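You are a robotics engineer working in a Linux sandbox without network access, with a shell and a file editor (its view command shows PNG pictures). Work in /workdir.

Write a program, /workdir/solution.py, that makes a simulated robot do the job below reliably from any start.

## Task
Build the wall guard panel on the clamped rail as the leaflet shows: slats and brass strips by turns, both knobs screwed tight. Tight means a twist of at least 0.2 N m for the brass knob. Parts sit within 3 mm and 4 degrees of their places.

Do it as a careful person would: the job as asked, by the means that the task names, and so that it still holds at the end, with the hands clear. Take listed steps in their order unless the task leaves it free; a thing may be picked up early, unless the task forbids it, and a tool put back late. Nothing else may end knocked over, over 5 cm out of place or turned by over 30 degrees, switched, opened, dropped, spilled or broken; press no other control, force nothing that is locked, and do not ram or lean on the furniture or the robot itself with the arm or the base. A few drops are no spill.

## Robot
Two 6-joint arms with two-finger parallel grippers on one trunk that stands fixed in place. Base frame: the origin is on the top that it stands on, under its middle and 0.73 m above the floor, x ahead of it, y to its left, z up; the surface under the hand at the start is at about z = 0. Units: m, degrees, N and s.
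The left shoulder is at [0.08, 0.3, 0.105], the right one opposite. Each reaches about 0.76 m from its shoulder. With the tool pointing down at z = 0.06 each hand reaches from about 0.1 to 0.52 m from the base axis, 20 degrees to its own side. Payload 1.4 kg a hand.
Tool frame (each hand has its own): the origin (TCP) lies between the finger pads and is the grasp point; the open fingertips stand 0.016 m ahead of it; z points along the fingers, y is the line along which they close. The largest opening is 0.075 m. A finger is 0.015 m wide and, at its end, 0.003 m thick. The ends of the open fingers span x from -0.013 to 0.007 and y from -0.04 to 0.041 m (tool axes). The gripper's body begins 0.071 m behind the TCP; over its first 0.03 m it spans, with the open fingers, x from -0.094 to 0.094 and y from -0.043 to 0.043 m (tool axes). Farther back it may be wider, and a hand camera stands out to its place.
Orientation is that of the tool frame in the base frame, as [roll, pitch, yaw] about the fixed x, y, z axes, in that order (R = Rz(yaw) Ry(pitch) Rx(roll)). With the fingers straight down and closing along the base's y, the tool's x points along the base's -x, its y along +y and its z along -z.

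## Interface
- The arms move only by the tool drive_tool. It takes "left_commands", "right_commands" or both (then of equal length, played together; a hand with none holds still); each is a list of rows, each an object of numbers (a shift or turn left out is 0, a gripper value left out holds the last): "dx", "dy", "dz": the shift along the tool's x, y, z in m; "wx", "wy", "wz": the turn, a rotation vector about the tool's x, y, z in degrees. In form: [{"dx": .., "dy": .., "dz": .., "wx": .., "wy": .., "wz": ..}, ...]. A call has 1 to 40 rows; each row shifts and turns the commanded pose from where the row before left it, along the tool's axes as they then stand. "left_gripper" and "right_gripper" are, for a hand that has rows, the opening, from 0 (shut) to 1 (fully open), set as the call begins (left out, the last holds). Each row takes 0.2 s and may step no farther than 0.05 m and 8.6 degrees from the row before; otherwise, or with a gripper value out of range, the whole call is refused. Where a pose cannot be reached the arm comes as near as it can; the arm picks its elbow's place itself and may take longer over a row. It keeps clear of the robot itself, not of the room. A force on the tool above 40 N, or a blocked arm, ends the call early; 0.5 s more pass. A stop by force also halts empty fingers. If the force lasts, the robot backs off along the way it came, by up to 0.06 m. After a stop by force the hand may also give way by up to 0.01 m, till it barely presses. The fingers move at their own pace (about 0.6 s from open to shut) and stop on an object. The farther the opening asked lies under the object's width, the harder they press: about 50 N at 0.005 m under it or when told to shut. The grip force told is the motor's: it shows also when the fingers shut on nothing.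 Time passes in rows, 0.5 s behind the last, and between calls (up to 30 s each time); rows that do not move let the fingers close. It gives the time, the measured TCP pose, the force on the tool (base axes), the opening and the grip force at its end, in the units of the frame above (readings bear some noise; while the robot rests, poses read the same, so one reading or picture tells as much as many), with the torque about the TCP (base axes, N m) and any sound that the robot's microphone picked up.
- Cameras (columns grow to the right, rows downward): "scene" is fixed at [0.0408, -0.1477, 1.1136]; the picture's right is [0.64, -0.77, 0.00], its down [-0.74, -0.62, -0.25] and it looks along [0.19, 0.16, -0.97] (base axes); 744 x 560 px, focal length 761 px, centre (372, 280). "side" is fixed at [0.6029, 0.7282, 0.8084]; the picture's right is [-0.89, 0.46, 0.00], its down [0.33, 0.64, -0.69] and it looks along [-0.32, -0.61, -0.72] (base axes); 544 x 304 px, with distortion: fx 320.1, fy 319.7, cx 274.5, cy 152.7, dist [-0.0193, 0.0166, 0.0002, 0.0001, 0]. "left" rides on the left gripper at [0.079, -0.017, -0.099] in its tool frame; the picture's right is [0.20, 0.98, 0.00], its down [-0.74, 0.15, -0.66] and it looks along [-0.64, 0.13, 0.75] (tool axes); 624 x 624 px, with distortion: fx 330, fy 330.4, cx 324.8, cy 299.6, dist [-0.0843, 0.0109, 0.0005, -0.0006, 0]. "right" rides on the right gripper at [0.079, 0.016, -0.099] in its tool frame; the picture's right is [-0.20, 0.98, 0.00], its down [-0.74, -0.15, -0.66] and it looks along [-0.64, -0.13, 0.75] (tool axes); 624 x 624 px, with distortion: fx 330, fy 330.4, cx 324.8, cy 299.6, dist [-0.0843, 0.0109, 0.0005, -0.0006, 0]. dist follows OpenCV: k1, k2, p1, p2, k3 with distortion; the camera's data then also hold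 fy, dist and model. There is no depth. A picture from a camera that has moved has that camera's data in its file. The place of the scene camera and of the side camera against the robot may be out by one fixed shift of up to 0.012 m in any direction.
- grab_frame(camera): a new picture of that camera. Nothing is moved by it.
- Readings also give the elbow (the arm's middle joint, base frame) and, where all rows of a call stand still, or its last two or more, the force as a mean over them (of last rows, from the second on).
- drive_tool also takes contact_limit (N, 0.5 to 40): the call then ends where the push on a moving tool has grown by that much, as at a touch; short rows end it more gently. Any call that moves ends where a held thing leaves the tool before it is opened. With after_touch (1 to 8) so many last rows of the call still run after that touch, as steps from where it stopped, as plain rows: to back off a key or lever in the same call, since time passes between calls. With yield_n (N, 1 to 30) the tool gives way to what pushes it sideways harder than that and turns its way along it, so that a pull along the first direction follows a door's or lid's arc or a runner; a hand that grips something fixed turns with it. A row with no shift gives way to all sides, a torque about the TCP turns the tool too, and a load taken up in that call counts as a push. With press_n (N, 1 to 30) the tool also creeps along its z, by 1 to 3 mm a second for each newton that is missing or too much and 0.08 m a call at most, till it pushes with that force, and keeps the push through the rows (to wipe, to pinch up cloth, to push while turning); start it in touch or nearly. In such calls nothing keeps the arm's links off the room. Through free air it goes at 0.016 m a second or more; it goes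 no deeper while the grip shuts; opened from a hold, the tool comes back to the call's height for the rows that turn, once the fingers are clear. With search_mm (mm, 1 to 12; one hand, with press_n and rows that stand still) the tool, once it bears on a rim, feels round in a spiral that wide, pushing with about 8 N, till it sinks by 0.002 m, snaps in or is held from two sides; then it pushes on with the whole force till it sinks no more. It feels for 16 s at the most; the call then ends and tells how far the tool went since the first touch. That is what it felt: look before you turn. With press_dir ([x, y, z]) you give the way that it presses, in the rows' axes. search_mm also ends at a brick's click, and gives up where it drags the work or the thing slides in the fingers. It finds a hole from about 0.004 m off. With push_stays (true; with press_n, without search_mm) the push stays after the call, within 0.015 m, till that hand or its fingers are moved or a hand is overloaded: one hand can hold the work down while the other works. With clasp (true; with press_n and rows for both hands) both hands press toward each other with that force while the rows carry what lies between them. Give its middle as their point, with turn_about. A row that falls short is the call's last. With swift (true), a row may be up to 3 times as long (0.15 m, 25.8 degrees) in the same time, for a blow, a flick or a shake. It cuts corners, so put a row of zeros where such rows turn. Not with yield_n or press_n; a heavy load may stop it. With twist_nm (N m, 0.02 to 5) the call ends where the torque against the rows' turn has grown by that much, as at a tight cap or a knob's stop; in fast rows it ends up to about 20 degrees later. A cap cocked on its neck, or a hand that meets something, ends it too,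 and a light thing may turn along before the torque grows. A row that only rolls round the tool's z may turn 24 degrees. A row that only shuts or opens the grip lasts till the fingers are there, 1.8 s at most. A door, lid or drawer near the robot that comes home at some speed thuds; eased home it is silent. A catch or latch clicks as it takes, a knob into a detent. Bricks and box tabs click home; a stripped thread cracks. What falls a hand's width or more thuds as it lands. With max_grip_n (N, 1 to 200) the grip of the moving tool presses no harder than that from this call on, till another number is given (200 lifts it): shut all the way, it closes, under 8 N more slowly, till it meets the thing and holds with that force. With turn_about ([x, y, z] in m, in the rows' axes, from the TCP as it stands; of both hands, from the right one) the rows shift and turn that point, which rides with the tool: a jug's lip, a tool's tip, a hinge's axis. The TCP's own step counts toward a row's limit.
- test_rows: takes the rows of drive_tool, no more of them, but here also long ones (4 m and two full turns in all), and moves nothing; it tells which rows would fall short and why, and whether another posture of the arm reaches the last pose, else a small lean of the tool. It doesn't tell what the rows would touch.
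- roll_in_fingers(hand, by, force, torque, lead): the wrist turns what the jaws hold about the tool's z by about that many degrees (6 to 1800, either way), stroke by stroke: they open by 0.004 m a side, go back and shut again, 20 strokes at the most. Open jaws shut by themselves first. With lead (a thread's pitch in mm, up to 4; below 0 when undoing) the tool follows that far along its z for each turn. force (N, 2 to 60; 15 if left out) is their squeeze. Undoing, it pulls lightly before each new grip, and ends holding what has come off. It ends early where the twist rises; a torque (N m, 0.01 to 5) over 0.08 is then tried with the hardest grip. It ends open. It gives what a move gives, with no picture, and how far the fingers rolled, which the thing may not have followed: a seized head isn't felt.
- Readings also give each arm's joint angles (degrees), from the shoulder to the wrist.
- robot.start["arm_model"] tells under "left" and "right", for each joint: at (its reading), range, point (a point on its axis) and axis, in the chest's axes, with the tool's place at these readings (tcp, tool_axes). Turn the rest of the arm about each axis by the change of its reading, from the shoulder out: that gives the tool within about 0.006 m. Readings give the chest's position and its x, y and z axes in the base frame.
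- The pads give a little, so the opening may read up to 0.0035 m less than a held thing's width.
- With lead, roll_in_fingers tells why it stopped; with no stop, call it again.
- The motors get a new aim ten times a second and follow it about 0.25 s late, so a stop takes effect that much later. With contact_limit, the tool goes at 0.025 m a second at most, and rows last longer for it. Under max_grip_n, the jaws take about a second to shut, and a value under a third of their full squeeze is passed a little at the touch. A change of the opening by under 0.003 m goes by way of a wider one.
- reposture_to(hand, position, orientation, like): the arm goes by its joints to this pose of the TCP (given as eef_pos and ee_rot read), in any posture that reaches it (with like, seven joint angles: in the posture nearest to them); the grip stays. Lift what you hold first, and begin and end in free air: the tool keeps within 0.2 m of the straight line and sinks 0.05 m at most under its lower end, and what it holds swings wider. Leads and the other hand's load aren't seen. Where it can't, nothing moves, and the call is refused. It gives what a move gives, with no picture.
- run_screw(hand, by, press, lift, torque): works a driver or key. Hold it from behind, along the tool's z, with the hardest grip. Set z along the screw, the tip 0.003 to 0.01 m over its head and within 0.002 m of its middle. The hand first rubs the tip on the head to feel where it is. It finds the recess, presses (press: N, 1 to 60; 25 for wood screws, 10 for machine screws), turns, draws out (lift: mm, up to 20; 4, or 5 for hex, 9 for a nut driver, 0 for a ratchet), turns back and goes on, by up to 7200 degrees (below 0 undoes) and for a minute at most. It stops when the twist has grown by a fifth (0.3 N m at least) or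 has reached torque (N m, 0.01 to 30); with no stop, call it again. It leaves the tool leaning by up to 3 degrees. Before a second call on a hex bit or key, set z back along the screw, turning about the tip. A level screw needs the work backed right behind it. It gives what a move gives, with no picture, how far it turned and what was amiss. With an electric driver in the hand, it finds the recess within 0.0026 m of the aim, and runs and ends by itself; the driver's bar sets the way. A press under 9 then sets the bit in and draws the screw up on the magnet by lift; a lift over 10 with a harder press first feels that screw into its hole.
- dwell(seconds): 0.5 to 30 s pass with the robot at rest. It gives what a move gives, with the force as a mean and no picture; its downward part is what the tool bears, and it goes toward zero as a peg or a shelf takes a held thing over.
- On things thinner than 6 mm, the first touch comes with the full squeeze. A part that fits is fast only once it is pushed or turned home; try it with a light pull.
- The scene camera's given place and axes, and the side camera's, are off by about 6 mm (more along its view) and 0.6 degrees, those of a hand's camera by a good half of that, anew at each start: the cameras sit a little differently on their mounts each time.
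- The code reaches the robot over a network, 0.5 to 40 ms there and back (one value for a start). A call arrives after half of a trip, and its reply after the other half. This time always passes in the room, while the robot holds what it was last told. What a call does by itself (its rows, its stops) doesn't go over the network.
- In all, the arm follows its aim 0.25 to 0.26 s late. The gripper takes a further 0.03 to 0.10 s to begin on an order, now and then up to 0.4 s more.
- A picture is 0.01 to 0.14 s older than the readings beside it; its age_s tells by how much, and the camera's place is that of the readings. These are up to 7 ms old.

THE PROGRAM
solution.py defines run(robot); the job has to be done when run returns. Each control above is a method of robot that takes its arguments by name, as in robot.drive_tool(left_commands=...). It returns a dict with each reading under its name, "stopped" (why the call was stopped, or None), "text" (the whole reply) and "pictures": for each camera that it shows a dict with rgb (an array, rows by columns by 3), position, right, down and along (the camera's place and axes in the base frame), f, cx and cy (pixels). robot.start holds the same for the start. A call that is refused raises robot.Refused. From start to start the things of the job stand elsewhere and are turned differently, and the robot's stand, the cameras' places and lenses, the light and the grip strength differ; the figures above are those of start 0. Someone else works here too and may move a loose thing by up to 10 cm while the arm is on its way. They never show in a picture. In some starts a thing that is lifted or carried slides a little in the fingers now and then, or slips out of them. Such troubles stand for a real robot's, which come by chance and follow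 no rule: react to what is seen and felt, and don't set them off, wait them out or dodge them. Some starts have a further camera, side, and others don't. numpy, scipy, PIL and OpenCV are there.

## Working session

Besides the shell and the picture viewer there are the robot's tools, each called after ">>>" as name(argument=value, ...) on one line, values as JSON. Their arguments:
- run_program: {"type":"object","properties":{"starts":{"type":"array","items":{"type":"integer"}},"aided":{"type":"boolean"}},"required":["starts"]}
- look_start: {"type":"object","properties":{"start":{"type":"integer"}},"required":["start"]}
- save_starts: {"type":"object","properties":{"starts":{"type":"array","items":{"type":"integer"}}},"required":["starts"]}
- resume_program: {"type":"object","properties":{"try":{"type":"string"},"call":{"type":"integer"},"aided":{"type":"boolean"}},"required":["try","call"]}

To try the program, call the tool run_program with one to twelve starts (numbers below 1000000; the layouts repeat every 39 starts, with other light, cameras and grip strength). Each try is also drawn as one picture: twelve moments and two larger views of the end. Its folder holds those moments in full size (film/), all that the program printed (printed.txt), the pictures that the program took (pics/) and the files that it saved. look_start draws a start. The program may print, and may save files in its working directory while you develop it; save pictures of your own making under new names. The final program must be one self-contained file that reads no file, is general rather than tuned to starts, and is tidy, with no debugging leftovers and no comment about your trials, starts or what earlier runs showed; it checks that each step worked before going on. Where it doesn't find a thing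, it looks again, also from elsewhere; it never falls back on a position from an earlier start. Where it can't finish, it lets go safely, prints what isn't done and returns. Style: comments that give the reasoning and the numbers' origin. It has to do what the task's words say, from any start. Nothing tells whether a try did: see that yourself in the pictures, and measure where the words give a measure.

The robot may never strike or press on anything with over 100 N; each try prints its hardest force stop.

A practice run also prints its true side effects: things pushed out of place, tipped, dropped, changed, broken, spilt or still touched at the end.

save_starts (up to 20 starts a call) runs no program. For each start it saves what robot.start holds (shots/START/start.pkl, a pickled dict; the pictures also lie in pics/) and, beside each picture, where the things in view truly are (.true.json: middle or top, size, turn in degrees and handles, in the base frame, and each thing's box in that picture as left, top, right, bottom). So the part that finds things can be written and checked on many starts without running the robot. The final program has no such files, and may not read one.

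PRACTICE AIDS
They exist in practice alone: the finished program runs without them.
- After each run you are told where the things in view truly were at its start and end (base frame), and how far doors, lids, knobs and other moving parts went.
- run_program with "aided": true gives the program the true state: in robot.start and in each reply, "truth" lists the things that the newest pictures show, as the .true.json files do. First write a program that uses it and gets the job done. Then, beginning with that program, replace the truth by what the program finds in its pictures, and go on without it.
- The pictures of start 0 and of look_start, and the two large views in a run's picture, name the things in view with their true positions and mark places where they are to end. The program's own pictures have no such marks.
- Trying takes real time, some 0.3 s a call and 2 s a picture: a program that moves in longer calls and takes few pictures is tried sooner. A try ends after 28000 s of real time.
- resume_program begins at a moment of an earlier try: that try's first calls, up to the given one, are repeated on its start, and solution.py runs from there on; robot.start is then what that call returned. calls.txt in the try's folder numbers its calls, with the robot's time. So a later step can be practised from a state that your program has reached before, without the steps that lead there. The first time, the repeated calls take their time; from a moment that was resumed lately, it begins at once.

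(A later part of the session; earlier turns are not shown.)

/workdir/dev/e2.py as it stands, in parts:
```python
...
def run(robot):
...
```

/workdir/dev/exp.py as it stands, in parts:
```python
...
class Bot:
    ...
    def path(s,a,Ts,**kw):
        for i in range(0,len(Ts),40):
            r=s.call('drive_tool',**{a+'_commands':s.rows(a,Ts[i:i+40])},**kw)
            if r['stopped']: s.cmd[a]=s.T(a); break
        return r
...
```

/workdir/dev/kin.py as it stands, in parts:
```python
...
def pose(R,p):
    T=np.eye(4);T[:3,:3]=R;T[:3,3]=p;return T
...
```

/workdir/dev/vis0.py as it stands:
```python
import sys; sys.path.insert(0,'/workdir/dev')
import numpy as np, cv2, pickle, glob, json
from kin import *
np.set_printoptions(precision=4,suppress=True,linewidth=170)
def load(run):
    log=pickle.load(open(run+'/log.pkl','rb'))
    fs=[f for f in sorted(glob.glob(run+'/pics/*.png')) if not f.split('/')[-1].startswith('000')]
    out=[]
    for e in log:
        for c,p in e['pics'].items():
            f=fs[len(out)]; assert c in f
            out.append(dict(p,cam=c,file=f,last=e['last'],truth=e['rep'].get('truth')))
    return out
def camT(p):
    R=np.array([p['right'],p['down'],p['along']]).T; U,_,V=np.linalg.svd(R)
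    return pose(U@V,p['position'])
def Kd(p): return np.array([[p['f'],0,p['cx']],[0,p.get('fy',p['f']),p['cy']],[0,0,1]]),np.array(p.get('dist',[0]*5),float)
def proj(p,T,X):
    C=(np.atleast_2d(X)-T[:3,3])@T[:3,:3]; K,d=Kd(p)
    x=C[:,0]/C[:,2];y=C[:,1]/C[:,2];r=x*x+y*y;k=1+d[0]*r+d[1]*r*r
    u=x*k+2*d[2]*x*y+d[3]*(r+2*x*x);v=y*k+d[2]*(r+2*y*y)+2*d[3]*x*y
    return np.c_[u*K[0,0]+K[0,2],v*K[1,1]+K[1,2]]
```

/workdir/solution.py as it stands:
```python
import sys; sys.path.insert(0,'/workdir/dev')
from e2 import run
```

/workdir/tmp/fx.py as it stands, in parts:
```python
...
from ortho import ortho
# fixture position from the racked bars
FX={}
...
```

View /workdir/tmp/a.png

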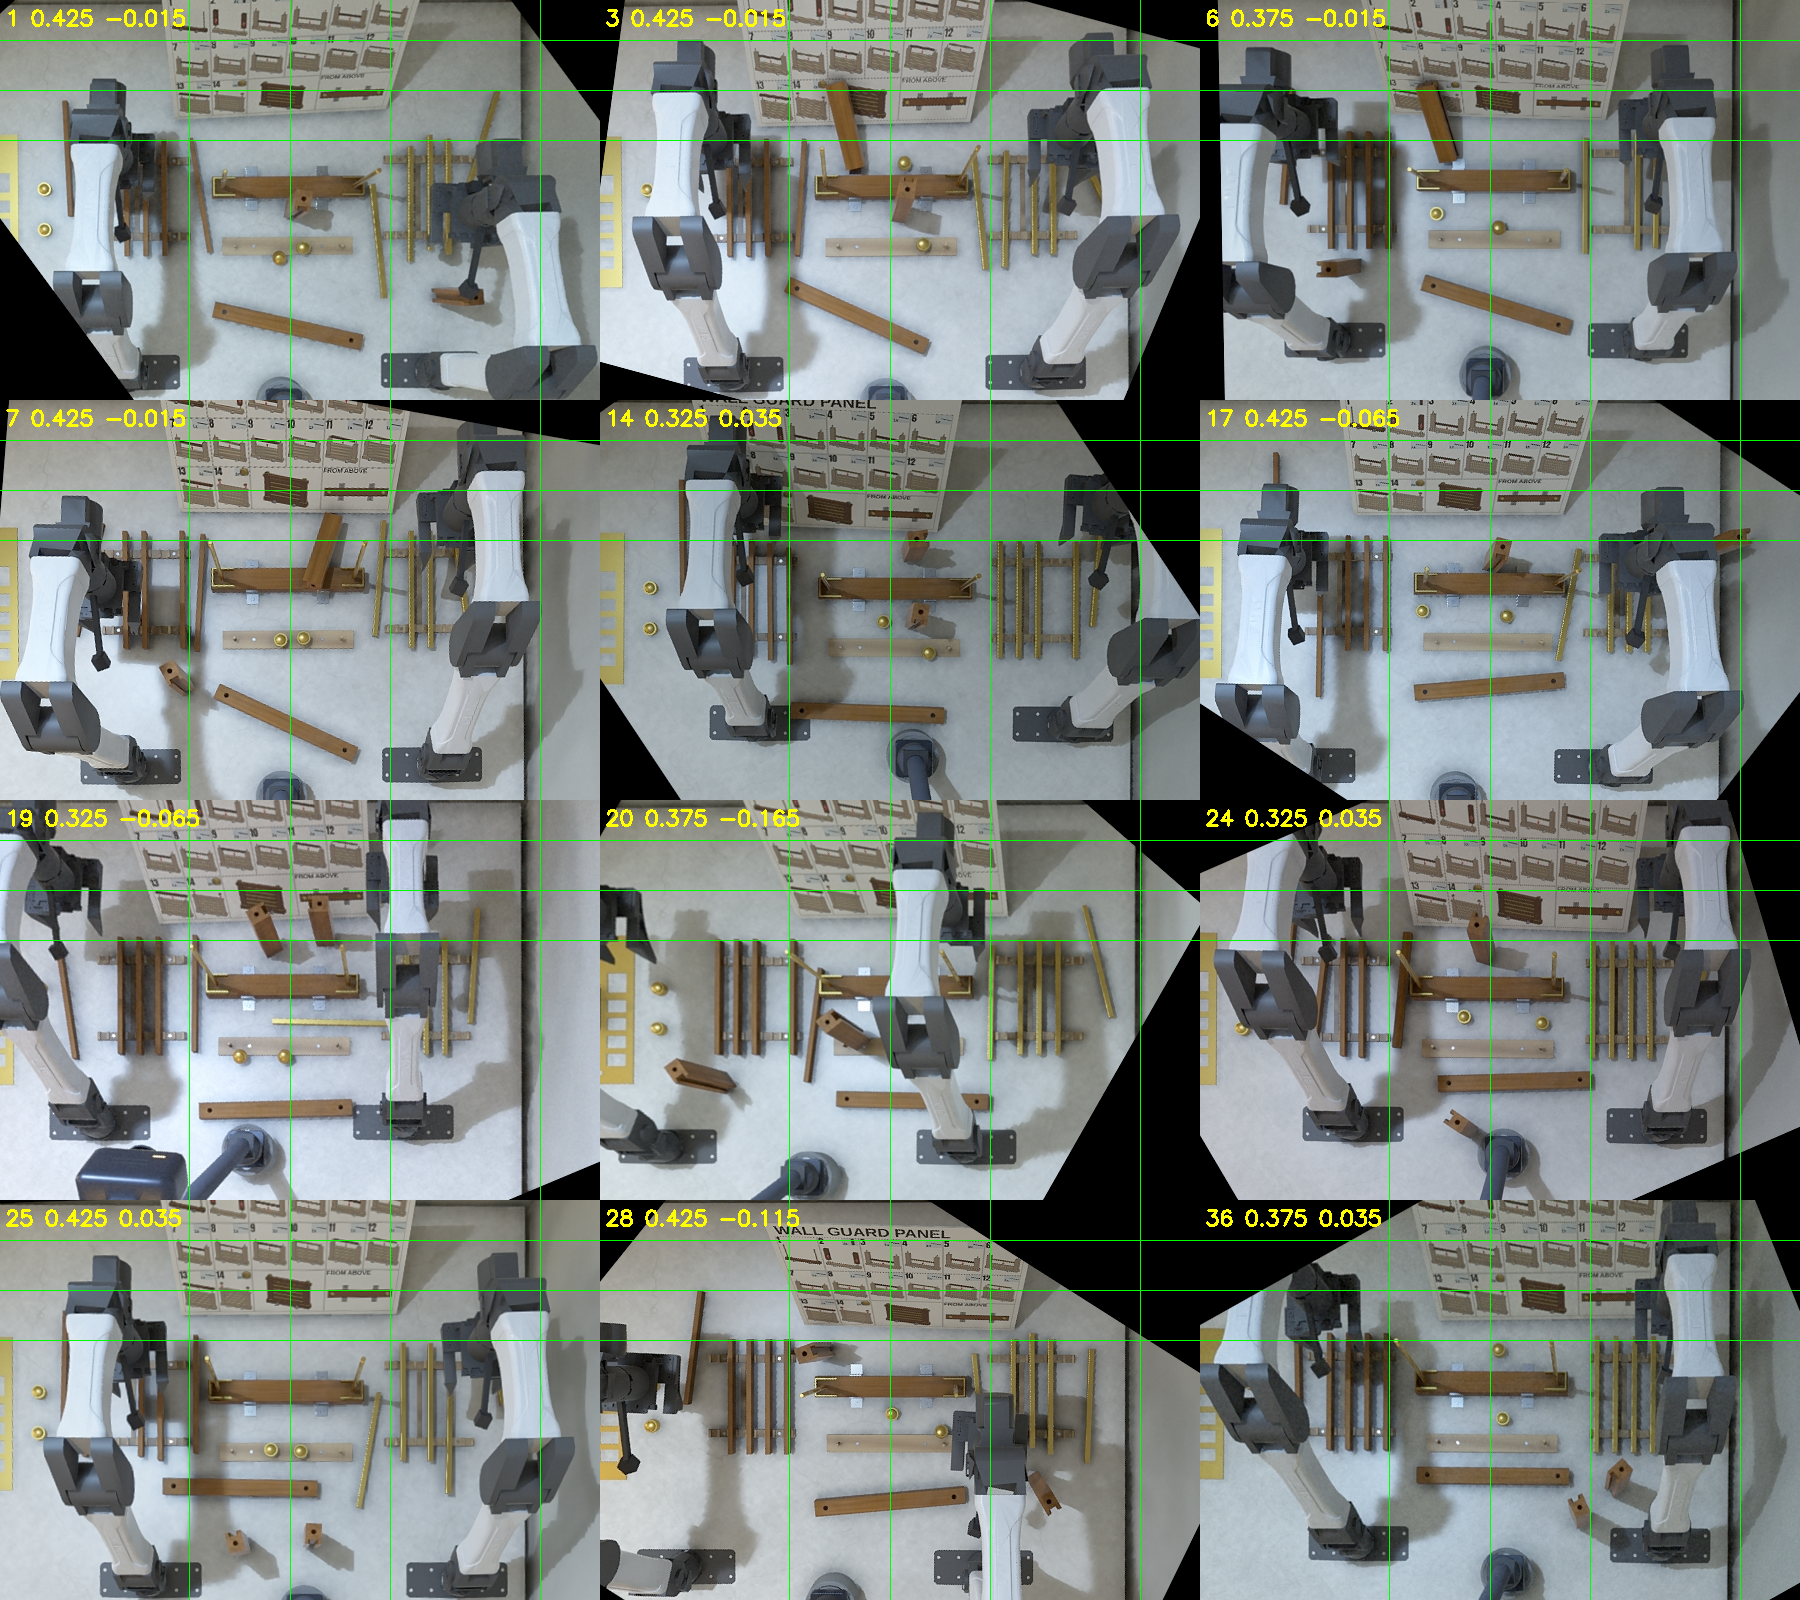

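```bash
cd /workdir; cat > tmp/fr.py <<'E'
import sys; sys.path.insert(0,'/workdir/dev')
from m1 import *
np.set_printoptions(precision=2,suppress=True,linewidth=200)
K=[0,1,3,4,5,6]
w=0
for s in range(40):
    st=pickle.load(open(f'/workdir/shots/{s}/start.pkl','rb'))
    for a,sg in(('left',1),('right',-1)):
        T=pose(Rot.from_euler('xyz',st[a+'_ee_rot'],degrees=True).as_matrix(),st[a+'_eef_pos'])
        w=np.maximum(w,np.abs(np.degrees(aik(T,sg))-np.array(st['arm_model'][a]['at'])[K]))
print(w)
for run in('004_start36','004_start25'):
  log=pickle.load(open(f'/workdir/runs/{run}/log.pkl','rb'))
  for a,sg in(('left',1),('right',-1)):
    prev=None;D=[]
    for e in log:
        if e['name']!='drive_tool' or a+'_commands' not in e['kw']: continue
        l=e['last'];T=pose(Rot.from_euler('xyz',l[a+'_ee_rot'],degrees=True).as_matrix(),l[a+'_eef_pos'])
        q=np.degrees(aik(T,sg));c=np.degrees(aik(e['cmd'][a],sg))
        if prev is not None: D.append(np.r_[c-prev,q-c])
        prev=c
    D=np.array(D); print(run,a,len(D))
    for j in range(6):
        p=D[D[:,j]>2,6+j];m=D[D[:,j]<-2,6+j]
        if len(p) and len(m): print('  j',j,f'up {p.mean():.2f}+-{p.std():.2f} ({len(p)}) down {m.mean():.2f}+-{m.std():.2f}')
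E
python tmp/fr.py
```

```text
[0.08 0.09 0.16 0.1  0.05 0.1 ]
004_start36 left 53
  j 0 up -0.15+-0.22 (4) down 0.15+-0.08
  j 1 up -0.31+-0.56 (4) down 0.32+-0.27
  j 2 up -0.01+-0.45 (7) down 0.45+-0.89
  j 3 up -0.59+-0.00 (1) down 0.22+-0.00
  j 4 up -0.25+-0.17 (6) down 0.33+-0.13
  j 5 up -0.12+-0.16 (7) down 0.32+-0.24
004_start36 right 18
  j 0 up -0.27+-0.31 (4) down 0.20+-0.10
  j 1 up 0.10+-0.46 (4) down 0.24+-0.25
  j 2 up -0.29+-0.28 (6) down -0.51+-1.07
  j 4 up -0.51+-0.27 (6) down 0.26+-0.12
  j 5 up -0.28+-0.20 (7) down 0.22+-0.15
004_start25 left 53
  j 0 up 0.03+-0.19 (4) down 0.26+-0.19
  j 1 up -0.28+-0.36 (4) down 0.40+-0.28
  j 2 up -0.32+-0.41 (7) down 0.40+-0.70
  j 3 up -0.90+-0.00 (1) down 0.23+-0.00
  j 4 up -0.15+-0.28 (6) down 0.33+-0.10
  j 5 up -0.36+-0.15 (7) down 0.52+-0.28
004_start25 right 18
  j 0 up 0.06+-0.32 (4) down 0.09+-0.21
  j 1 up -0.24+-0.45 (4) down 0.20+-0.40
  j 2 up 0.00+-0.59 (6) down 0.48+-0.99
  j 4 up -0.33+-0.29 (6) down 0.27+-0.11
  j 5 up -0.12+-0.10 (7) down 0.22+-0.30
```

```bash
mkdir -p /workdir/src && cd /workdir && cat > src/10_base.py <<'E'
"""Builds the wall guard panel on the clamped rail, in the leaflet's order: two stiles, slats and
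brass strips by turns, the top rail, two knobs.

The fits are about a millimetre, while the arms' readings are off by millimetres and degrees. So
the program first calibrates arms and cameras on the clamped rail, finds the loose parts, and then
measures each part once more before it is taken, in the hand before it goes in, and in its place.
All measuring is one operation: shapes of known size are aligned with the edges in the pictures.

Units are m, rad, N and s. A pose is a 4 x 4 matrix; a small change of pose is a rotation vector
about the pose's own origin followed by a shift, both in the base's axes.
"""
import cv2
import numpy as np
from scipy import linalg, ndimage, sparse
from scipy.spatial import ConvexHull
from scipy.spatial.transform import Rotation

MM = 0.001
DEG = np.pi / 180
RANDOM = np.random.default_rng(0)


class Setback(Exception):
    """A step did not work out; the text says how."""


# ---------------------------------------------------------------------------------------- poses

def pose(axes, origin):
    """Pose(s) from rotation matrices and positions."""
    axes, origin = np.asarray(axes, float), np.asarray(origin, float)
    result = np.zeros(np.broadcast_shapes(axes.shape[:-2], origin.shape[:-1]) + (4, 4))
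    result[..., :3, :3], result[..., :3, 3], result[..., 3, 3] = axes, origin, 1
    return result


def shift(x=0.0, y=0.0, z=0.0):
    return pose(np.eye(3), np.stack(np.broadcast_arrays(x, y, z), -1))


def spin(axis, angle):
    """Turn(s) about 'x', 'y' or 'z'."""
    i, j = {'x': (1, 2), 'y': (2, 0), 'z': (0, 1)}[axis]
    result = np.tile(np.eye(4), np.shape(angle) + (1, 1))
    result[..., i, i] = result[..., j, j] = np.cos(angle)
    result[..., j, i] = np.sin(angle)
    result[..., i, j] = -np.sin(angle)
    return result


def inv(T):
    axes = np.swapaxes(T[..., :3, :3], -1, -2)
    return pose(axes, -(axes @ T[..., :3, 3:])[..., 0])


def apply(T, points):
    """Points (n, 3) carried by pose(s) T."""
    return points @ np.swapaxes(T[..., :3, :3], -1, -2) + T[..., None, :3, 3]


def nudge(T, change):
    change = np.asarray(change, float)
    return pose(Rotation.from_rotvec(change[..., :3]).as_matrix() @ T[..., :3, :3],
                T[..., :3, 3] + change[..., 3:])


def offset(T, start):
    """The change that leads from start to T."""
    turned = T[..., :3, :3] @ np.swapaxes(start[..., :3, :3], -1, -2)
    return np.concatenate([Rotation.from_matrix(turned).as_rotvec(), T[..., :3, 3] - start[..., :3, 3]], -1)


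def between(start, end, step=5 * MM, angle=2 * DEG):
    """Poses on the straight way, the start left out."""
    change = offset(end, start)
    count = int(np.ceil(max(norm(change[3:]) / step, norm(change[:3]) / angle, 1)))
    return nudge(start, np.outer(np.arange(1, count + 1) / count, change))


def norm(vectors):
    return np.linalg.norm(vectors, axis=-1)


def unit(vectors):
    return vectors / norm(vectors)[..., None]


def grid(*axes):
    """All combinations of the values, one to a row."""
    return np.stack(np.meshgrid(*axes, indexing='ij'), -1).reshape(-1, len(axes))


def spread(turn, move):
    """Covariance of a change of pose from its standard deviations (one for all axes, or three)."""
    return np.diag(np.r_[np.broadcast_to(turn, 3), np.broadcast_to(move, 3)] ** 2)
E
cat > src/20_shapes.py <<'E'


# --------------------------------------------------------------------------------------- shapes
# Sizes are those of the kit and its jig, measured from calibrated close-ups, and are given in mm.

PLAIN, TEAK, BRASS, TAN, HOLE, PAPER = range(6)
WARM = np.array([0, 1, 1, 0, 0, 0])     # materials that are clearly more coloured than the table


class Hull:
    """A convex piece of a shape."""

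    def __init__(self, corners, material):
        hull = ConvexHull(np.asarray(corners) * MM)
        self.corners, self.material = hull.points[hull.vertices], material
        self.planes = hull.equations[np.unique(hull.equations.round(6) + 0.0, axis=0, return_index=True)[1]]
        on = np.abs(self.corners @ self.planes[:, :3].T + self.planes[:, 3]) < 1e-6
        i, j = np.nonzero(np.triu(on.astype(int) @ on.T >= 2, 1))
        self.edges = np.stack([self.corners[i], self.corners[j]], 1)

    def hit(self, origin, rays):
        """Where the rays enter (inf for a miss) and the normal there."""
        slope = rays @ self.planes[:, :3].T
        slope = np.where(np.abs(slope) < 1e-12, 1e-12, slope)
        reach = -(self.planes[:, :3] @ origin + self.planes[:, 3]) / slope
        entries = np.where(slope < 0, reach, -np.inf)
        entry, leave = entries.max(1), np.where(slope > 0, reach, np.inf).min(1)
        return np.where((entry < leave) & (entry > 0), entry, np.inf), self.planes[entries.argmax(1), :3]

    def outline(self, origin):
        return self.edges


def block(x, y, z, material):
    return Hull(grid(x, y, z), material)


class Round:
    """An upright cylinder as a piece of a shape."""

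    def __init__(self, x, y, radius, z, material):
        self.centre, self.radius, self.z = np.array([x, y]) * MM, radius * MM, np.array(z) * MM
        self.material = material
        self.corners = grid([x - radius, x + radius], [y - radius, y + radius], z) * MM
        # The rims as 16 chords, drawn 1.3 % wider so that on average they lie on the circle.
        ring = self.around(np.linspace(0, 2 * np.pi, 17), 1.013)
        self.rims = np.concatenate([np.stack([ring[:-1, k], ring[1:, k]], 1) for k in (0, 1)])

    def around(self, angles, scale=1.0):
        """Lines along the side, at these angles."""
        xy = self.centre + scale * self.radius * np.c_[np.cos(angles), np.sin(angles)]
        return np.stack([np.c_[xy, np.full(len(xy), z)] for z in self.z], 1)

    def hit(self, origin, rays):
        start = origin[:2] - self.centre
        a, b = (rays[:, :2] ** 2).sum(1) + 1e-12, rays[:, :2] @ start
        root = np.sqrt(np.maximum(b * b - a * (start @ start - self.radius ** 2), 0))
        rise = np.where(np.abs(rays[:, 2]) < 1e-9, 1e-9, rays[:, 2])
        caps = (self.z - origin[2]) / rise[:, None]
        side, cap = (-b - root) / a, caps.min(1)
        entry = np.maximum(side, cap)
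        normal = np.where((cap > side)[:, None], np.outer(-np.sign(rise), [0, 0, 1]),
                          np.c_[(start + side[:, None] * rays[:, :2]) / self.radius, 0 * rise])
        return np.where((entry < np.minimum((root - b) / a, caps.max(1))) & (entry > 0), entry, np.inf), normal

    def outline(self, origin):
        start = origin[:2] - self.centre
        if norm(start) < 1.05 * self.radius:
            return self.rims
        angles = np.arctan2(start[1], start[0]) + np.array([-1, 1]) * np.arccos(self.radius / norm(start))
        return np.concatenate([self.rims, self.around(angles)])


class Kind:
    """A shape: the pieces that cameras see, and the boxes that the arms keep clear of."""

    def __init__(self, name, pieces, boxes=None):
        self.name, self.pieces, self.material = name, pieces, pieces[0].material
        corners = np.concatenate([piece.corners for piece in pieces])
        self.half = np.ptp(corners, axis=0) / 2
        self.corners = grid(*zip(corners.min(0), corners.max(0)))
        self.boxes = np.array(boxes) * MM if boxes else np.stack([corners.min(0), corners.max(0)], 1)[None]


class Body:
    """A thing in the room. A part counts as built in once it has been seen in its place."""

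    def __init__(self, kind, T):
        self.kind, self.T, self.built = kind, T, False


def stile_pieces():
    """The groove, 8 deep and 11 wide, faces +x and is flared at the top; the bore is 3 off centre."""
    cheeks = [Hull([[x, side * y, z] for x in (10, 18)
                    for y, z in ((5.5, -76), (14, -76), (14, 76), (9.5, 76), (5.5, 66))], TEAK) for side in (1, -1)]
    bore = [Round(-3, 0, 4.7, (end * 76, end * 76.05), HOLE) for end in (1, -1)]
    return [block((-18, 10), (-14, 14), (-76, 76), TEAK)] + cheeks + bore


def jig_kind():
    """The clamped rail (along y, its middle on the table at the origin) and all that is fixed around it."""
    pieces = [block((-20.3, 20.3), (-149.7, 149.7), (0, 22), TEAK), block((-133, -97), (-130, 130), (0, 5.5), TAN)]
    boxes = [((-21, 21), (-150, 150), (0, 22)), ((-133, -97), (-130, 130), (0, 6))]
    for side in (1, -1):
        pieces += [Round(0, side * 128, 3.5, (22, 203), BRASS),
                   block((-17, 17), (side * 144, side * 147), (22, 33), BRASS)]
        boxes += [((-4, 4), (side * 124, side * 132), (0, 204)),                # rod
                  ((-18, 18), (side * 104, side * 147), (0, 34)),               # socket
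                  ((-45, 45), (side * 58, side * 82), (0, 3)),                  # clamps
                  ((-24, 24), (side * 58, side * 82), (0, 18)),
                  ((-119, -111), (side * 101, side * 109), (0, 24))]            # peg of the holder
        for other in (1, -1):
            rack = (other * 75 - 28, other * 75 - 12), (side * 192, side * 369)
            pieces += [block((other * 14.5, other * 17), (side * 104, side * 144), (22, 33), BRASS),
                       block((other * 20.3, other * 44), (side * 58, side * 82), (0, 2), PLAIN),
                       block(*rack, (0, 5), TAN)]
            boxes.append(rack + ((0, 15),))
    return Kind('clamped rail', pieces, boxes)


JIG = jig_kind()
STILE = Kind('stile', stile_pieces())
SLAT = Kind('slat', [block((-114, 114), (-5, 5), (-9, 9), TEAK)])
STRIP = Kind('brass strip', [block((-114, 114), (-5, 5), (-6, 6), BRASS)])
RAIL = Kind('top rail', [block((-150, 150), (-16, 16), (-9, 9), TEAK)]
            + [Round(x, 0, 4.7, (end * 9, end * 9.05), HOLE) for x in (128, -128) for end in (1, -1)])
KNOB = Kind('knob', [Round(0, 0, 13, (-10, 4), BRASS), Round(0, 0, 8, (4, 10), BRASS)])
KIT = {STILE: 2, SLAT: 5, STRIP: 5, RAIL: 1, KNOB: 2}
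E
cat > src/30_vision.py <<'E'


# --------------------------------------------------------------------------------------- vision

def camera_pose(picture):
    axes = np.array([picture['right'], picture['down'], picture['along']]).T
    return pose(Rotation.from_matrix(axes).as_matrix(), picture['position'])


class Camera:
    """A fixed camera. Its errors (here: of its pose) are learnt from the pictures."""

    def __init__(self, name, picture):
        self.name, self.given = name, camera_pose(picture)
        self.errors = np.zeros(6)
        self.doubt = spread(0.8 * DEG, 12 * MM)     # the data sheet's 0.6 degrees, 6 and 12 mm
        self.scatter = spread(0.01 * DEG, 0.1 * MM)

    def locate(self, given, errors):
        """Where the camera truly is when its place is given so."""
        return nudge(given, errors)


class View:
    """A picture and the pose that it was taken from."""

    def __init__(self, camera, picture, robot_balls=None):
        self.camera, self.rgb, self.given = camera, picture['rgb'], camera_pose(picture)
        self.size = np.array(self.rgb.shape[1::-1])
        self.focal = np.array([picture['f'], picture.get('fy', picture['f'])])
        self.centre = np.array([picture['cx'], picture['cy']]) - 0.5
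        self.dist = np.array(picture.get('dist', np.zeros(5)), float)
        self.predict()
        self.T = self.expected
        self.hide(robot_balls)

    def predict(self):
        """The pose that the calibration expects, and how it depends on the camera's errors."""
        errors = self.camera.errors
        self.expected = self.camera.locate(self.given, errors)
        self.slopes = np.array([offset(self.camera.locate(self.given, errors + step), self.expected)
                                for step in 1e-5 * np.eye(len(errors))]).T / 1e-5

    def hide(self, balls):
        """Depth map (at a quarter of the size) of the robot, which is given as balls x, y, z, radius."""
        self.robot_depth = np.full(self.size[::-1] // 4 + 1, 9, 'f4')
        if balls is None:
            return
        centres = apply(inv(self.T), balls[:, :3])
        radii = balls[:, 3] * norm(centres) / np.maximum(centres[:, 2], MM) ** 2 * self.focal[0] / 4 + 1
        pixels = self.pixel(centres) / 4
        for k in np.argsort(-centres[:, 2]):
            if centres[k, 2] > 1.3 * balls[k, 3] and np.abs(pixels[k]).max() < 999:
                cv2.circle(self.robot_depth, tuple(int(v) for v in pixels[k]), int(radii[k]), centres[k, 2], -1)

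    def pixel(self, points):
        """Pixels of points in the camera's frame."""
        xy = points[..., :2] / np.maximum(points[..., 2:], MM)
        x, y, (k1, k2, p1, p2) = xy[..., 0], xy[..., 1], self.dist[:4]
        r2 = np.minimum(x * x + y * y, 3)
        skew = np.stack([2 * p1 * x * y + p2 * (r2 + 2 * x * x), p1 * (r2 + 2 * y * y) + 2 * p2 * x * y], -1)
        return (xy * (1 + k1 * r2 + k2 * r2 * r2)[..., None] + skew) * self.focal + self.centre

    def shows(self, points):
        """Pixels of points in the camera's frame, and which are in the picture and not behind the robot."""
        pixels = self.pixel(points)
        inner = np.clip(pixels, 3, self.size - 4)
        cell = inner.astype(int) // 4
        depth = points[..., 2]
        return pixels, (inner == pixels).all(-1) & (depth > 0.02) & (depth < self.robot_depth[cell[..., 1], cell[..., 0]])


def cast(view, bodies, xy):
    """Follows rays (x/z, y/z) to the bodies or the table: depth, material, normal and body (-1: table)."""
    rays = np.c_[xy, np.ones(len(xy))]
    depth = view.T[2, 3] / np.maximum(-rays @ view.T[2, :3], 0.01)
    material, owner = np.full(len(rays), PLAIN), np.full(len(rays), -1)
    normal = np.tile([0, 0, 1.0], (len(rays), 1))

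    def passing(among, corners):
        if corners[:, 2].min() < 5 * MM:
            return among if corners[:, 2].max() > 5 * MM else among[:0]
        flat, x, y = corners[:, :2] / corners[:, 2:], xy[among, 0], xy[among, 1]
        low, high = flat.min(0), flat.max(0)
        return among[(x > low[0]) & (x < high[0]) & (y > low[1]) & (y < high[1])]

    for k, body in enumerate(bodies):
        seen = inv(view.T) @ body.T
        near, eye = passing(np.arange(len(rays)), apply(seen, body.kind.corners)), inv(seen)
        for piece in body.kind.pieces if len(near) else ():
            i = passing(near, apply(seen, piece.corners))
            if len(i):
                reach, facing = piece.hit(eye[:3, 3], rays[i] @ seen[:3, :3])
                first = reach < depth[i]
                i = i[first]
                depth[i], material[i], owner[i] = reach[first], piece.material, k
                normal[i] = facing[first] @ body.T[:3, :3].T
    return depth, material, normal, owner


class Edges:
    """Points on those edges of the wanted bodies that a view should show, a few pixels apart."""

    def __init__(self, view, wanted, bodies, spacing=4):
        to_camera, eye = inv(view.T), view.T[None, :3, 3]
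        lines, owner = [], []
        for body in wanted:
            origin = apply(inv(body.T), eye)[0]
            lines.append(apply(to_camera @ body.T, np.concatenate([p.outline(origin) for p in body.kind.pieces])))
            owner.append(np.full(len(lines[-1]), bodies.index(body)))
        lines, owner = np.concatenate(lines), np.concatenate(owner)

        depth = np.maximum(lines[..., 2], 0.03)
        length = norm(np.diff(lines[..., :2] / depth[..., None], axis=1)[:, 0]) * view.focal[0]
        count = np.where(length > 1.5, np.clip(np.round(length / spacing), 1, 200), 0).astype(int)
        line = np.repeat(np.arange(len(lines)), count)
        share = (np.arange(len(line)) - (np.cumsum(count) - count)[line] + 0.5) / count[line]
        share = share * depth[line, 0] / (share * depth[line, 0] + (1 - share) * depth[line, 1])
        along = lines[line, 1] - lines[line, 0]
        points = lines[line, 0] + share[:, None] * along
        pixels, shown = view.shows(points)
        points, along, pixels, owner = points[shown], along[shown], pixels[shown], owner[line[shown]]

        # A ray to either side tells whether the edge is hidden, and what differs across it.
        xy = points[:, :2] / points[:, 2:]
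        aside = unit((along[:, :2] - xy * along[:, 2:])[:, ::-1] * [-1, 1]) * 0.8 / view.focal[0]
        depth, material, normal, met = (a.reshape(2, len(xy), *a.shape[1:])
                                        for a in cast(view, bodies, np.r_[xy - aside, xy + aside]))
        slack = 0.5 * MM + 4 * points[:, 2] / view.focal[0]
        keep = (depth.min(0) > points[:, 2] - slack) & ((met == owner) & (np.abs(depth - points[:, 2]) < slack)).any(0)
        keep &= ((material[0] != material[1]) | ((normal[0] * normal[1]).sum(1) < 0.8) | (met[0] != met[1])
                 | (np.abs(depth[0] - depth[1]) > 2 * slack))
        points, along = points[keep], along[keep]

        self.view, self.owner, self.pixels = view, owner[keep], pixels[keep]
        self.points = apply(view.T, points)
        self.warmer = (WARM[material[1]] - WARM[material[0]])[keep]       # which side, if any, is the coloured one
        self.across = unit((view.pixel(points + 1e-3 * along) - self.pixels)[:, ::-1] * [-1, 1])
        self.gain = np.stack([((view.pixel(points + step) - self.pixels) * self.across).sum(1)
                              for step in 1e-5 * np.eye(3)], 1) @ view.T[:3, :3].T / 1e-5

    def slopes(self, origin):
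        """Pixels across the edges for a change of the points' pose about the origin(s)."""
        return np.c_[np.cross(self.points - origin, self.gain), self.gain]

    def strength(self, reach):
        """How much the picture looks like these edges, at every half pixel up to reach to both sides."""
        image = cv2.GaussianBlur(self.view.rgb.astype('f4'), (0, 0), 0.7)
        steps = np.arange(-reach - 1, reach + 1.1, 0.5)
        spots = (self.pixels[:, None] + steps[:, None] * self.across[:, None]).astype('f4')
        along = (1.5 * self.across[:, None, ::-1] * [1, -1]).astype('f4')
        colour = sum(cv2.remap(image, spots + k * along, None, cv2.INTER_LINEAR, borderMode=cv2.BORDER_REPLICATE)
                     for k in (-1, 0, 1)) / 3
        red, green, blue = colour[..., 0], colour[..., 1], colour[..., 2]
        light = (red + green + blue) / 3 + 12        # the 12 keeps the grain of dark places down
        level = cv2.blur(light, (9, 1))[:, 2:-2]
        bright, warm, hue, tint = (a[:, 4:] - a[:, :-4] for a in
                                   (light, red - blue, green - (red + blue) / 2, (red - blue) / light))
        coloured = warm ** 2 + 2 * hue ** 2
        # An outline against the table must get warmer towards the part; a shadow's edge does not.
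        outline = np.sqrt(bright ** 2 / 4 + coloured) * np.clip(self.warmer[:, None] * tint / 0.08, 0, 1)
        return np.where(self.warmer[:, None] != 0, outline, 0.8 * np.sqrt(bright ** 2 + coloured)) / level

    def candidates(self, reach):
        """For each point, the five best edges in the picture: their distance in pixels and their weight."""
        if not len(self.pixels):
            return np.zeros((0, 5)), np.zeros((0, 5))
        strength = self.strength(reach)
        before, here, after = strength[:, :-2], strength[:, 1:-1], strength[:, 2:]
        peak = (here > before) & (here >= after) & (here > 0.035)
        place = (np.arange(1, strength.shape[1] - 1) / 2 - reach
                 + peak * (before - after) / 4 / np.minimum(before - 2 * here + after, -1e-6))
        weight = peak * here / (here + 0.12) * np.sqrt(here / (strength.max(1, keepdims=True) + 1e-6))
        best = np.argsort(-weight, 1)[:, :5]
        return np.take_along_axis(place, best, 1), np.take_along_axis(weight, best, 1)


def views_doubt(views):
    """Joint covariance of the views' poses: views of one camera share its calibration errors."""
    shared = np.block([[a.slopes @ a.camera.doubt @ b.slopes.T if a.camera is b.camera else np.zeros((6, 6))
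                        for b in views] for a in views])
    return shared + linalg.block_diag(*[view.camera.scatter for view in views])


def align(views, loose, bodies, reaches, marks=(), steady=False):
    """Moves the loose bodies ({body: covariance of its pose}) and, unless steady, the views until edges
    and pictures agree. Marks are bodies that stay put and help to place the views. Each round looks
    so many pixels to both sides. Returns the covariance of the result, views first."""
    moving = list(views) + list(loose)
    anchors = np.array([view.T if steady else view.expected for view in views] + [body.T for body in loose])
    prior = linalg.block_diag(1e12 * np.eye(6 * len(views)) if steady else np.linalg.inv(views_doubt(views)),
                              *[np.linalg.inv(doubt) for doubt in loose.values()])
    slots = np.array([moving.index(body) if body in loose else -1 for body in bodies])
    origins = np.array([body.T[:3, 3] for body in bodies])
    for reach in reaches:
        values, columns, found = [], [], []
        for k, view in enumerate(views):
            edges = Edges(view, list(loose) + list(marks), bodies)
            slot = slots[edges.owner, None]
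            values.append(np.c_[-edges.slopes(view.T[:3, 3]), edges.slopes(origins[edges.owner]) * (slot >= 0)])
            columns.append(np.c_[np.full_like(slot, 6 * k) + np.arange(6), 6 * np.maximum(slot, 0) + np.arange(6)])
            found.append(edges.candidates(reach))
        place, weight = (np.concatenate(a) for a in zip(*found))
        slopes = sparse.csr_matrix((np.concatenate(values).ravel(), np.concatenate(columns).ravel(),
                                    12 * np.arange(len(place) + 1)), (len(place), len(prior)))
        moved, change = offset(np.array([m.T for m in moving]), anchors).ravel(), np.zeros(len(prior))
        # Each point is drawn to its candidates by how near they are, with a pull that narrows step by step.
        for width in np.geomspace(0.45 * reach, max(0.5, 0.1 * reach), 8):
            miss = place - (slopes @ change)[:, None]
            pull = weight * np.exp(-0.5 * (miss / width) ** 2)
            scale = 1 / (pull.sum(1) + 0.2) / (1 + width ** 2) / 3      # neighbours err alike: a third each
            normal = prior + (slopes.T @ sparse.diags(scale * pull.sum(1)) @ slopes).toarray()
            change += np.linalg.solve(normal, slopes.T @ (scale * (pull * miss).sum(1)) - prior @ (moved + change))
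        for thing, step in zip(moving, change.reshape(-1, 6)):
            thing.T = nudge(thing.T, step)
    return np.linalg.inv(normal)


def learn(views, left_over=None):
    """Puts the aligned views' departure from their expected poses down to the cameras' errors. Given the
    covariance that the alignment left over, the calibration also becomes that much surer."""
    doubt = views_doubt(views)
    surprise = np.concatenate([offset(view.T, view.expected) for view in views])
    for camera in {view.camera for view in views}:
        slopes = np.concatenate([view.slopes if view.camera is camera else np.zeros((6, len(camera.errors)))
                                 for view in views])
        gain = np.linalg.solve(doubt, slopes @ camera.doubt).T
        camera.errors = camera.errors + gain @ surprise
        if left_over is not None:
            camera.doubt = camera.doubt - gain @ (doubt - left_over[:len(doubt), :len(doubt)]) @ gain.T
    for view in views:
        view.predict()
E
cat > src/40_arm.py <<'E'


# ----------------------------------------------------------------------------------------- arms
# Joints, alike for both arms: swing about z; shoulder, elbow and wrist pitch; wrist yaw; roll.
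# Lengths and ranges are those of robot.start["arm_model"].

LOWEST = np.array([-148, -88, 2, -88, -88, -118]) * DEG
HIGHEST = np.array([148, 118, 175, 88, 88, 118]) * DEG
SHOULDER, UPPER_ARM, FOREARM, ELBOW_CRANK, WRIST = 0.02, 0.264, 0.245, 0.06, 0.074
TOOL = shift(0.044, 0, 0.1663)      # the grasp point from the wrist's centre: it is off the roll axis
FULL_OPENING = 0.075


def links(q):
    """Poses of upper arm, forearm, wrist and tool, from the arm's mount."""
    upper = spin('z', q[..., 0]) @ shift(SHOULDER) @ spin('y', q[..., 1])
    fore = upper @ shift(z=UPPER_ARM) @ spin('y', q[..., 2])
    wrist = fore @ shift(-ELBOW_CRANK, 0, FOREARM) @ spin('y', q[..., 3])
    tool = wrist @ shift(z=WRIST) @ spin('x', q[..., 4]) @ spin('z', q[..., 5]) @ TOOL
    return np.stack([upper, fore, wrist, tool], -3)


def joints(T):
    """Joint angles for tool poses seen from the mount (elbow up); nan where the arm is too short."""
    centre = (T @ inv(TOOL))[..., :3, 3]
    swing = np.arctan2(centre[..., 1], centre[..., 0])
    axes = spin('z', -swing) @ T
    pitch = np.arctan2(axes[..., 0, 2], axes[..., 2, 2])
    out = np.hypot(centre[..., 0], centre[..., 1]) - SHOULDER - WRIST * np.sin(pitch)
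    up = centre[..., 2] - WRIST * np.cos(pitch)
    fore = np.hypot(FOREARM, ELBOW_CRANK)
    cosine = (out ** 2 + up ** 2 - UPPER_ARM ** 2 - fore ** 2) / (2 * UPPER_ARM * fore)
    bend = np.arccos(np.where(np.abs(cosine) < 1, cosine, np.nan))
    shoulder = np.arctan2(out, up) - np.arctan2(fore * np.sin(bend), UPPER_ARM + fore * np.cos(bend))
    elbow = bend + np.arctan2(ELBOW_CRANK, FOREARM)
    return np.stack([swing, shoulder, elbow, (pitch - shoulder - elbow + np.pi) % (2 * np.pi) - np.pi,
                     -np.arcsin(np.clip(axes[..., 1, 2], -1, 1)), np.arctan2(axes[..., 1, 0], axes[..., 1, 1])], -1)


def leeway(q):
    """How far the joints are from their ends; the elbow also from the stretched arm (14 degrees)."""
    room = np.minimum(np.minimum(q - LOWEST, HIGHEST - q).min(-1), (q[..., 2] - 24 * DEG) / 2)
    return np.nan_to_num(room, nan=-1)


def row_of_balls(start, end, radius, count):
    return np.c_[np.linspace(start, end, count), np.full(count, radius)] * MM


def finger_balls():
    """One finger with its pad at y = 0: a wedge that widens and thickens towards the gripper's body."""
    rows = []
    for z, back, radius in ((13.5, -8, 2), (10, -10, 2), (5, -12, 2.5), (-1, -15, 3), (-8, -18, 4), (-17, -23, 5.5),
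                            (-28, -28, 7), (-42, -34, 9), (-58, -40, 12)):
        front = 9 - radius
        rows.append(row_of_balls((back, radius, z), (front, radius, z), radius, int((front - back) / 1.7 / radius) + 2))
    return np.concatenate(rows)


# The arm as balls (x, y, z, radius) in the frames of its links, drawn over pictures of it with some room.
ARM_BALLS = [row_of_balls((0, 0, 60), (0, 0, 264), 48, 6),
             np.r_[row_of_balls((0, 0, 0), (-55, 0, 45), 50, 3), row_of_balls((-60, 0, 90), (-60, 0, 245), 42, 5)],
             np.r_[row_of_balls((-55, 0, 20), (-55, 0, 74), 42, 3), row_of_balls((0, 0, 30), (0, 0, 74), 40, 2)]]
HAND_BALLS = np.concatenate([row_of_balls((x, -y, -86), (x, y, -86), 19, 5) for x, y in ((-18, 34), (-44, 42), (-72, 34))]
                            + [row_of_balls((-44, 0, -115), (-44, 0, -166), 36, 3)])
FINGER_BALLS = finger_balls()


class HandCamera(Camera):
    """A camera on a gripper. Its errors are the whole arm's: of the arm's mount (6), of the joints' zeros (6)
    and of its own seat on the gripper (6)."""

    def __init__(self, name, picture, mount, tool):
        super().__init__(name, picture)
        self.mount, self.seat = mount, inv(tool) @ self.given
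        self.errors = np.zeros(18)
        # Wrist zeros make up most of the data sheet's 2 to 6 degrees.
        self.doubt = linalg.block_diag(spread(0.8 * DEG, 8 * MM), spread(0.7 * DEG, 2 * DEG), spread(0.4 * DEG, 4 * MM))
        self.scatter = spread(0.1 * DEG, 0.6 * MM)      # play and sag that these errors leave unexplained

    def true_seat(self, errors):
        return nudge(self.seat, errors[12:])

    def locate(self, given, errors):
        q = joints(inv(self.mount) @ given @ inv(self.seat))
        return nudge(self.mount, errors[:6]) @ links(q + errors[6:12])[3] @ self.true_seat(errors)


class Arm:
    """One arm. Joint angles are always as read; poses are true ones, as far as the calibration goes."""

    FRICTION = np.array([0.2, 0.3, 0.3, 0.35, 0.3, 0.27]) * DEG     # how far a moving joint trails its aim

    def __init__(self, robot, name):
        self.robot, self.name, self.side = robot, name, 1 if name == 'left' else -1
        self.mount = shift(0.06, 0.3 * self.side, 0.105)
        self.read(robot.start)
        self.camera = HandCamera(name, robot.start['pictures'][name], self.mount, self.reading)
        self.aim = self.reading         # the pose that the motors were last told
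        self.load = None                # the part in the fingers
        self.hold = np.eye(4)           # its pose in the tool's frame

    def read(self, reply):
        angles = Rotation.from_euler('xyz', reply[self.name + '_ee_rot'], degrees=True)
        self.reading = pose(angles.as_matrix(), reply[self.name + '_eef_pos'])
        self.q = joints(inv(self.mount) @ self.reading)
        self.opening = reply[self.name + '_grip_width']

    def links(self, q):
        return nudge(self.mount, self.camera.errors[:6]) @ links(q + self.camera.errors[6:12])

    def tool(self, q=None):
        return self.links(self.q if q is None else q)[..., 3, :, :]

    def solve(self, T):
        return joints(inv(nudge(self.mount, self.camera.errors[:6])) @ T) - self.camera.errors[6:12]

    def mirror(self, degrees):
        """A posture that is given for the left arm."""
        return np.array(degrees) * DEG * [self.side, 1, 1, 1, self.side, self.side]

    def shape(self, opening):
        """Groups of balls, each with the link that carries it; the camera on its stalk comes last."""
        finger = FINGER_BALLS + [0, opening / 2, 0, 0]
        lens = self.camera.true_seat(self.camera.errors)
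        middle = (lens[:3, 3] - 6 * MM * lens[:3, 2]) / MM
        camera = np.r_[row_of_balls((5, 0, -115), middle, 11, 6), row_of_balls(middle, middle, 23, 1)]
        return list(enumerate(ARM_BALLS)) + [(3, HAND_BALLS), (3, finger), (3, finger * [1, -1, 1, 1]), (3, camera)]

    def balls(self, q=None, groups=slice(None)):
        frames = self.links(self.q if q is None else q)
        return np.concatenate([np.c_[apply(frames[link], balls[:, :3]), balls[:, 3]]
                               for link, balls in self.shape(self.opening)[groups]])

    def drive(self, aims, **options):
        """Sends the motors through these joint angles, one row each. Returns why it stopped short, or None."""
        poses = self.mount @ links(np.array(aims))[:, 3]
        for first in range(0, len(poses), 40):
            steps = inv(np.r_[[self.aim], poses[first:first + 39]][:len(poses) - first]) @ poses[first:first + 40]
            changes = offset(steps, np.eye(4)) / [DEG, DEG, DEG, 1, 1, 1]
            rows = [dict(zip(('wx', 'wy', 'wz', 'dx', 'dy', 'dz'), change.tolist())) for change in changes]
            reply = self.robot.drive_tool(**{self.name + '_commands': rows}, **options)
            self.read(reply)
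            if reply['stopped']:
                self.aim = self.reading
                return reply['stopped']
            self.aim = poses[first + len(rows) - 1]
        return None

    def aimed(self):
        return joints(inv(self.mount) @ self.aim)

    def timed(self, way, speed):
        """Joint angles for each row along a way, so that the tool makes that speed (m/s) at most."""
        way = np.r_[[self.aimed()], way]
        fine = np.concatenate([way[:1]] + [np.linspace(a, b, int(np.abs(b - a).max() / DEG) + 2)[1:]
                                           for a, b in zip(way, way[1:])])
        poses = links(fine)[:, 3]
        change = offset(poses[1:], poses[:-1])
        # A row lasts 0.2 s and may hold 0.05 m and 8.6 degrees.
        rows = np.maximum(norm(change[:, 3:]) / min(0.2 * speed, 0.04),
                          np.maximum(norm(change[:, :3]), np.abs(np.diff(fine, axis=0)).max(1)) / min(0.8 * speed, 8 * DEG))
        clock = np.r_[0, np.cumsum(rows + 1e-9)]
        ticks = np.linspace(0, clock[-1], int(clock[-1]) + 2)[1:]
        return np.stack([np.interp(ticks, clock, angles) for angles in fine.T], 1)
E
cat > build.py <<'E'
"""python build.py [devmodule]: joins src/*.py into solution.py; with a dev module the dev run() is appended."""
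import glob,sys
s=''.join(open(f).read() for f in sorted(glob.glob('/workdir/src/*.py')))
open('/workdir/dev/sol.py','w').write(s)
if len(sys.argv)>1:
    if sys.argv[1]=='-': sys.exit()
    s="import os; os.environ['OMP_NUM_THREADS']=os.environ['OPENBLAS_NUM_THREADS']='1'\n"+s+'\n\n'+''.join(open(f'/workdir/dev/{m}.py').read() for m in sys.argv[1:])
open('/workdir/solution.py','w').write(s)
E
python build.py - ; cat > tmp/sv.py <<'E'
import os; os.environ['OMP_NUM_THREADS']=os.environ['OPENBLAS_NUM_THREADS']='1'
import sys; sys.path.insert(0,'/workdir/dev')
from sol import *
import pickle
np.set_printoptions(precision=3,suppress=True,linewidth=200)
class R: start=pickle.load(open('/workdir/shots/0/start.pkl','rb'))
A=Arm(R,'left'); print(A.q/DEG, np.abs(A.tool()-A.reading).max()); B=Arm(R,'right'); print(B.q/DEG,np.abs(B.tool()-B.reading).max())
print(len(A.balls()))
for q in([0,-10,80,85,0,0],[0,-45,100,80,0,0],[0,-55,115,60,0,0],[0,-40,90,85,0,0]):
    b=A.balls(np.array(q)*DEG); print(q,A.tool(np.array(q)*DEG)[:3,3],(b[:,:3]-b[:,3:])[6:].min(0),(b[:,:3]+b[:,3:]).max(0))
# greedy survey design
v=View(A.camera,R.start['pictures']['left'],A.balls(groups=slice(3,6)))
rng=np.random.default_rng(1)
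Q=rng.uniform([-75,-45,45,0,-70,-110],[15,35,130,85,70,110],(30000,6))*DEG
F=A.links(Q); P=np.concatenate([apply(F[:,l],b[:,:3]) for l,b in A.shape(.075)[1:]],1); r=np.concatenate([b[:,3] for l,b in A.shape(.075)[1:]])
ok=((P[...,2]-r).min(1)>.235)&((P[...,1]+r).max(1)<.405)&((P[...,0]+r).max(1)<.58)&((np.hypot(P[...,0],P[...,1])-r).min(1)>.07)&((P[...,1]-r).min(1)>-.13)
Q=Q[ok];C=F[ok,3]@A.camera.seat; print(len(Q))
G=grid(np.arange(.06,.58,.05),np.arange(-.12,.6,.05),[0.01]); G=G[np.hypot(G[:,0]-.06,G[:,1]-.3)>.09]
X=apply(inv(C),G); px,sh=v.shows(X); d=unit(C[:,None,:3,3]-G); res=330/norm(X)/1000
W=sh*np.clip(d[...,2]-.3,0,1)*np.minimum(res,1)
J=grid([.38],np.linspace(-.15,.15,7),[.02]); J=np.r_[J,grid([.38],[-.128,.128],[.1,.2]),grid([.265],[-.13,0,.13],[0])]
XJ=apply(inv(C),J); shj=v.shows(XJ)[1]
keep=np.nonzero(shj.mean(1)>.45)[0]; print(len(keep))
info=[]
for i in keep:
    v.given=C[i]; v.predict(); H=np.zeros((6,6))
    for p in J[shj[i]]:
        e=p-C[i,:3,3]; M=(np.eye(3)-np.outer(unit(e),unit(e)))*330/norm(e); K=np.c_[np.cross(np.eye(3),e).T,np.eye(3)]; H+=3*K.T@M.T@M@K
    S=np.linalg.inv(H+1e-3*np.eye(6))+A.camera.scatter; info.append(v.slopes.T@np.linalg.inv(S)@v.slopes)
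info=np.array(info)
work=[]
for q in([0,25,95,45,0,90],[-45,30,85,50,-20,-30],[-45,20,70,60,20,30],[-60,0,120,50,0,0],[-40,-10,90,40,0,0]):
    v.given=A.tool(np.array(q)*DEG)@A.camera.seat; v.predict(); s=v.slopes.copy(); s[3:,12:]=0; s[:3,12:]=0
    e=A.tool(np.array(q)*DEG)[:3,3]-v.given[:3,3]; work.append(s[3:]+np.cross(s[:3].T,e).T)
work=np.concatenate(work)
def cost(sel):
    H=np.linalg.inv(A.camera.doubt)+info[sel].sum(-3); S=np.linalg.inv(H)
    e=np.sqrt(np.einsum('ij,...jk,ik->...',work,S,work)/5)/MM; m=np.sqrt(S[...,15,15]+S[...,16,16]+S[...,17,17])/MM
    w=W[keep][sel]; cov=w.sum(-2); mean=(w[...,None]*d[keep][sel]).sum(-3); div=cov-norm(mean)
    return e+m+6*np.exp(-cov/.6).mean(-1)+3*np.exp(-div/.08).mean(-1),e,m
sel=list(rng.choice(len(keep),9))
for it in range(27):
    k=it%9; cand=np.tile(sel,(min(len(keep),900),1)); cand[1:,k]=rng.choice(len(keep),len(cand)-1); c,e,m=cost(cand); i=c.argmin(); sel=list(cand[i])
print(c[i],e[i],m[i])
for i in sel: print((Q[keep[i]]/DEG).round(),C[keep[i],:3,3],C[keep[i],:3,2],shj[keep[i]].mean())
cov=(W[keep][sel]>.1).sum(0)
for x in np.unique(G[:,0])[::-1]: print(''.join(str(c) for c in cov[G[:,0]==x][::-1]))
E
time python tmp/sv.py
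```

```text
[-0.405 25.792 76.579 78.828  0.406 -0.305] 2.914335439641036e-16
[ 0.419 26.672 73.564 81.762 -0.218  0.518] 3.0531133177191805e-16
134
[0, -10, 80, 85, 0, 0] [0.306 0.3   0.269] [-0.016  0.238  0.252] [0.367 0.361 0.552]
[0, -45, 100, 80, 0, 0] [0.198 0.3   0.28 ] [-0.157  0.238  0.242] [0.216 0.361 0.548]
[0, -55, 115, 60, 0, 0] [0.232 0.3   0.273] [-0.186  0.238  0.206] [0.25  0.361 0.511]
[0, -40, 90, 85, 0, 0] [0.198 0.3   0.31 ] [-0.141  0.238  0.257] [0.215 0.361 0.577]
8027
717
5.835987073166654 1.2646715850299368 1.2605519316274576
[-73. -15. 104.  75. -53. 107.] [0.248 0.128 0.411] [ 0.26  -0.13  -0.957] 0.6428571428571429
[-67.  -0.  73.  82. -20. -93.] [ 0.105 -0.041  0.351] [ 0.813  0.263 -0.519] 0.8571428571428571
[   3.   21.   64.   70.   36. -100.] [0.478 0.187 0.394] [ 0.186  0.058 -0.981] 0.7857142857142857
[-39.  -5.  78.  85.  17.  80.] [0.308 0.215 0.322] [-0.177 -0.897 -0.405] 0.7142857142857143
[-13. -14. 115.  15.  56. 110.] [0.464 0.222 0.307] [-0.353 -0.935 -0.037] 0.5714285714285714
[-51.  10.  65.  83.  11. -94.] [ 0.179 -0.057  0.39 ] [ 0.472  0.164 -0.866] 0.6428571428571429
[-14. -44. 106.  78.  12. -64.] [0.098 0.158 0.349] [ 0.766  0.299 -0.57 ] 0.5
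[-44. -16.  90.  85. -30.  71.] [0.251 0.295 0.391] [ 0.391 -0.541 -0.744] 0.5
[  4. -32.  97.  80.  25.  -7.] [0.112 0.248 0.318] [ 0.959 -0.059 -0.276] 0.7142857142857143
122344566666868
122344456667988
022344454667996
002355554678967
002344546678955
001245556567654
001345454442444
001123354543443
011122233533433
000002332222
00000012222
real	0m6.091s
user	0m5.557s
sys	0m0.379s
```

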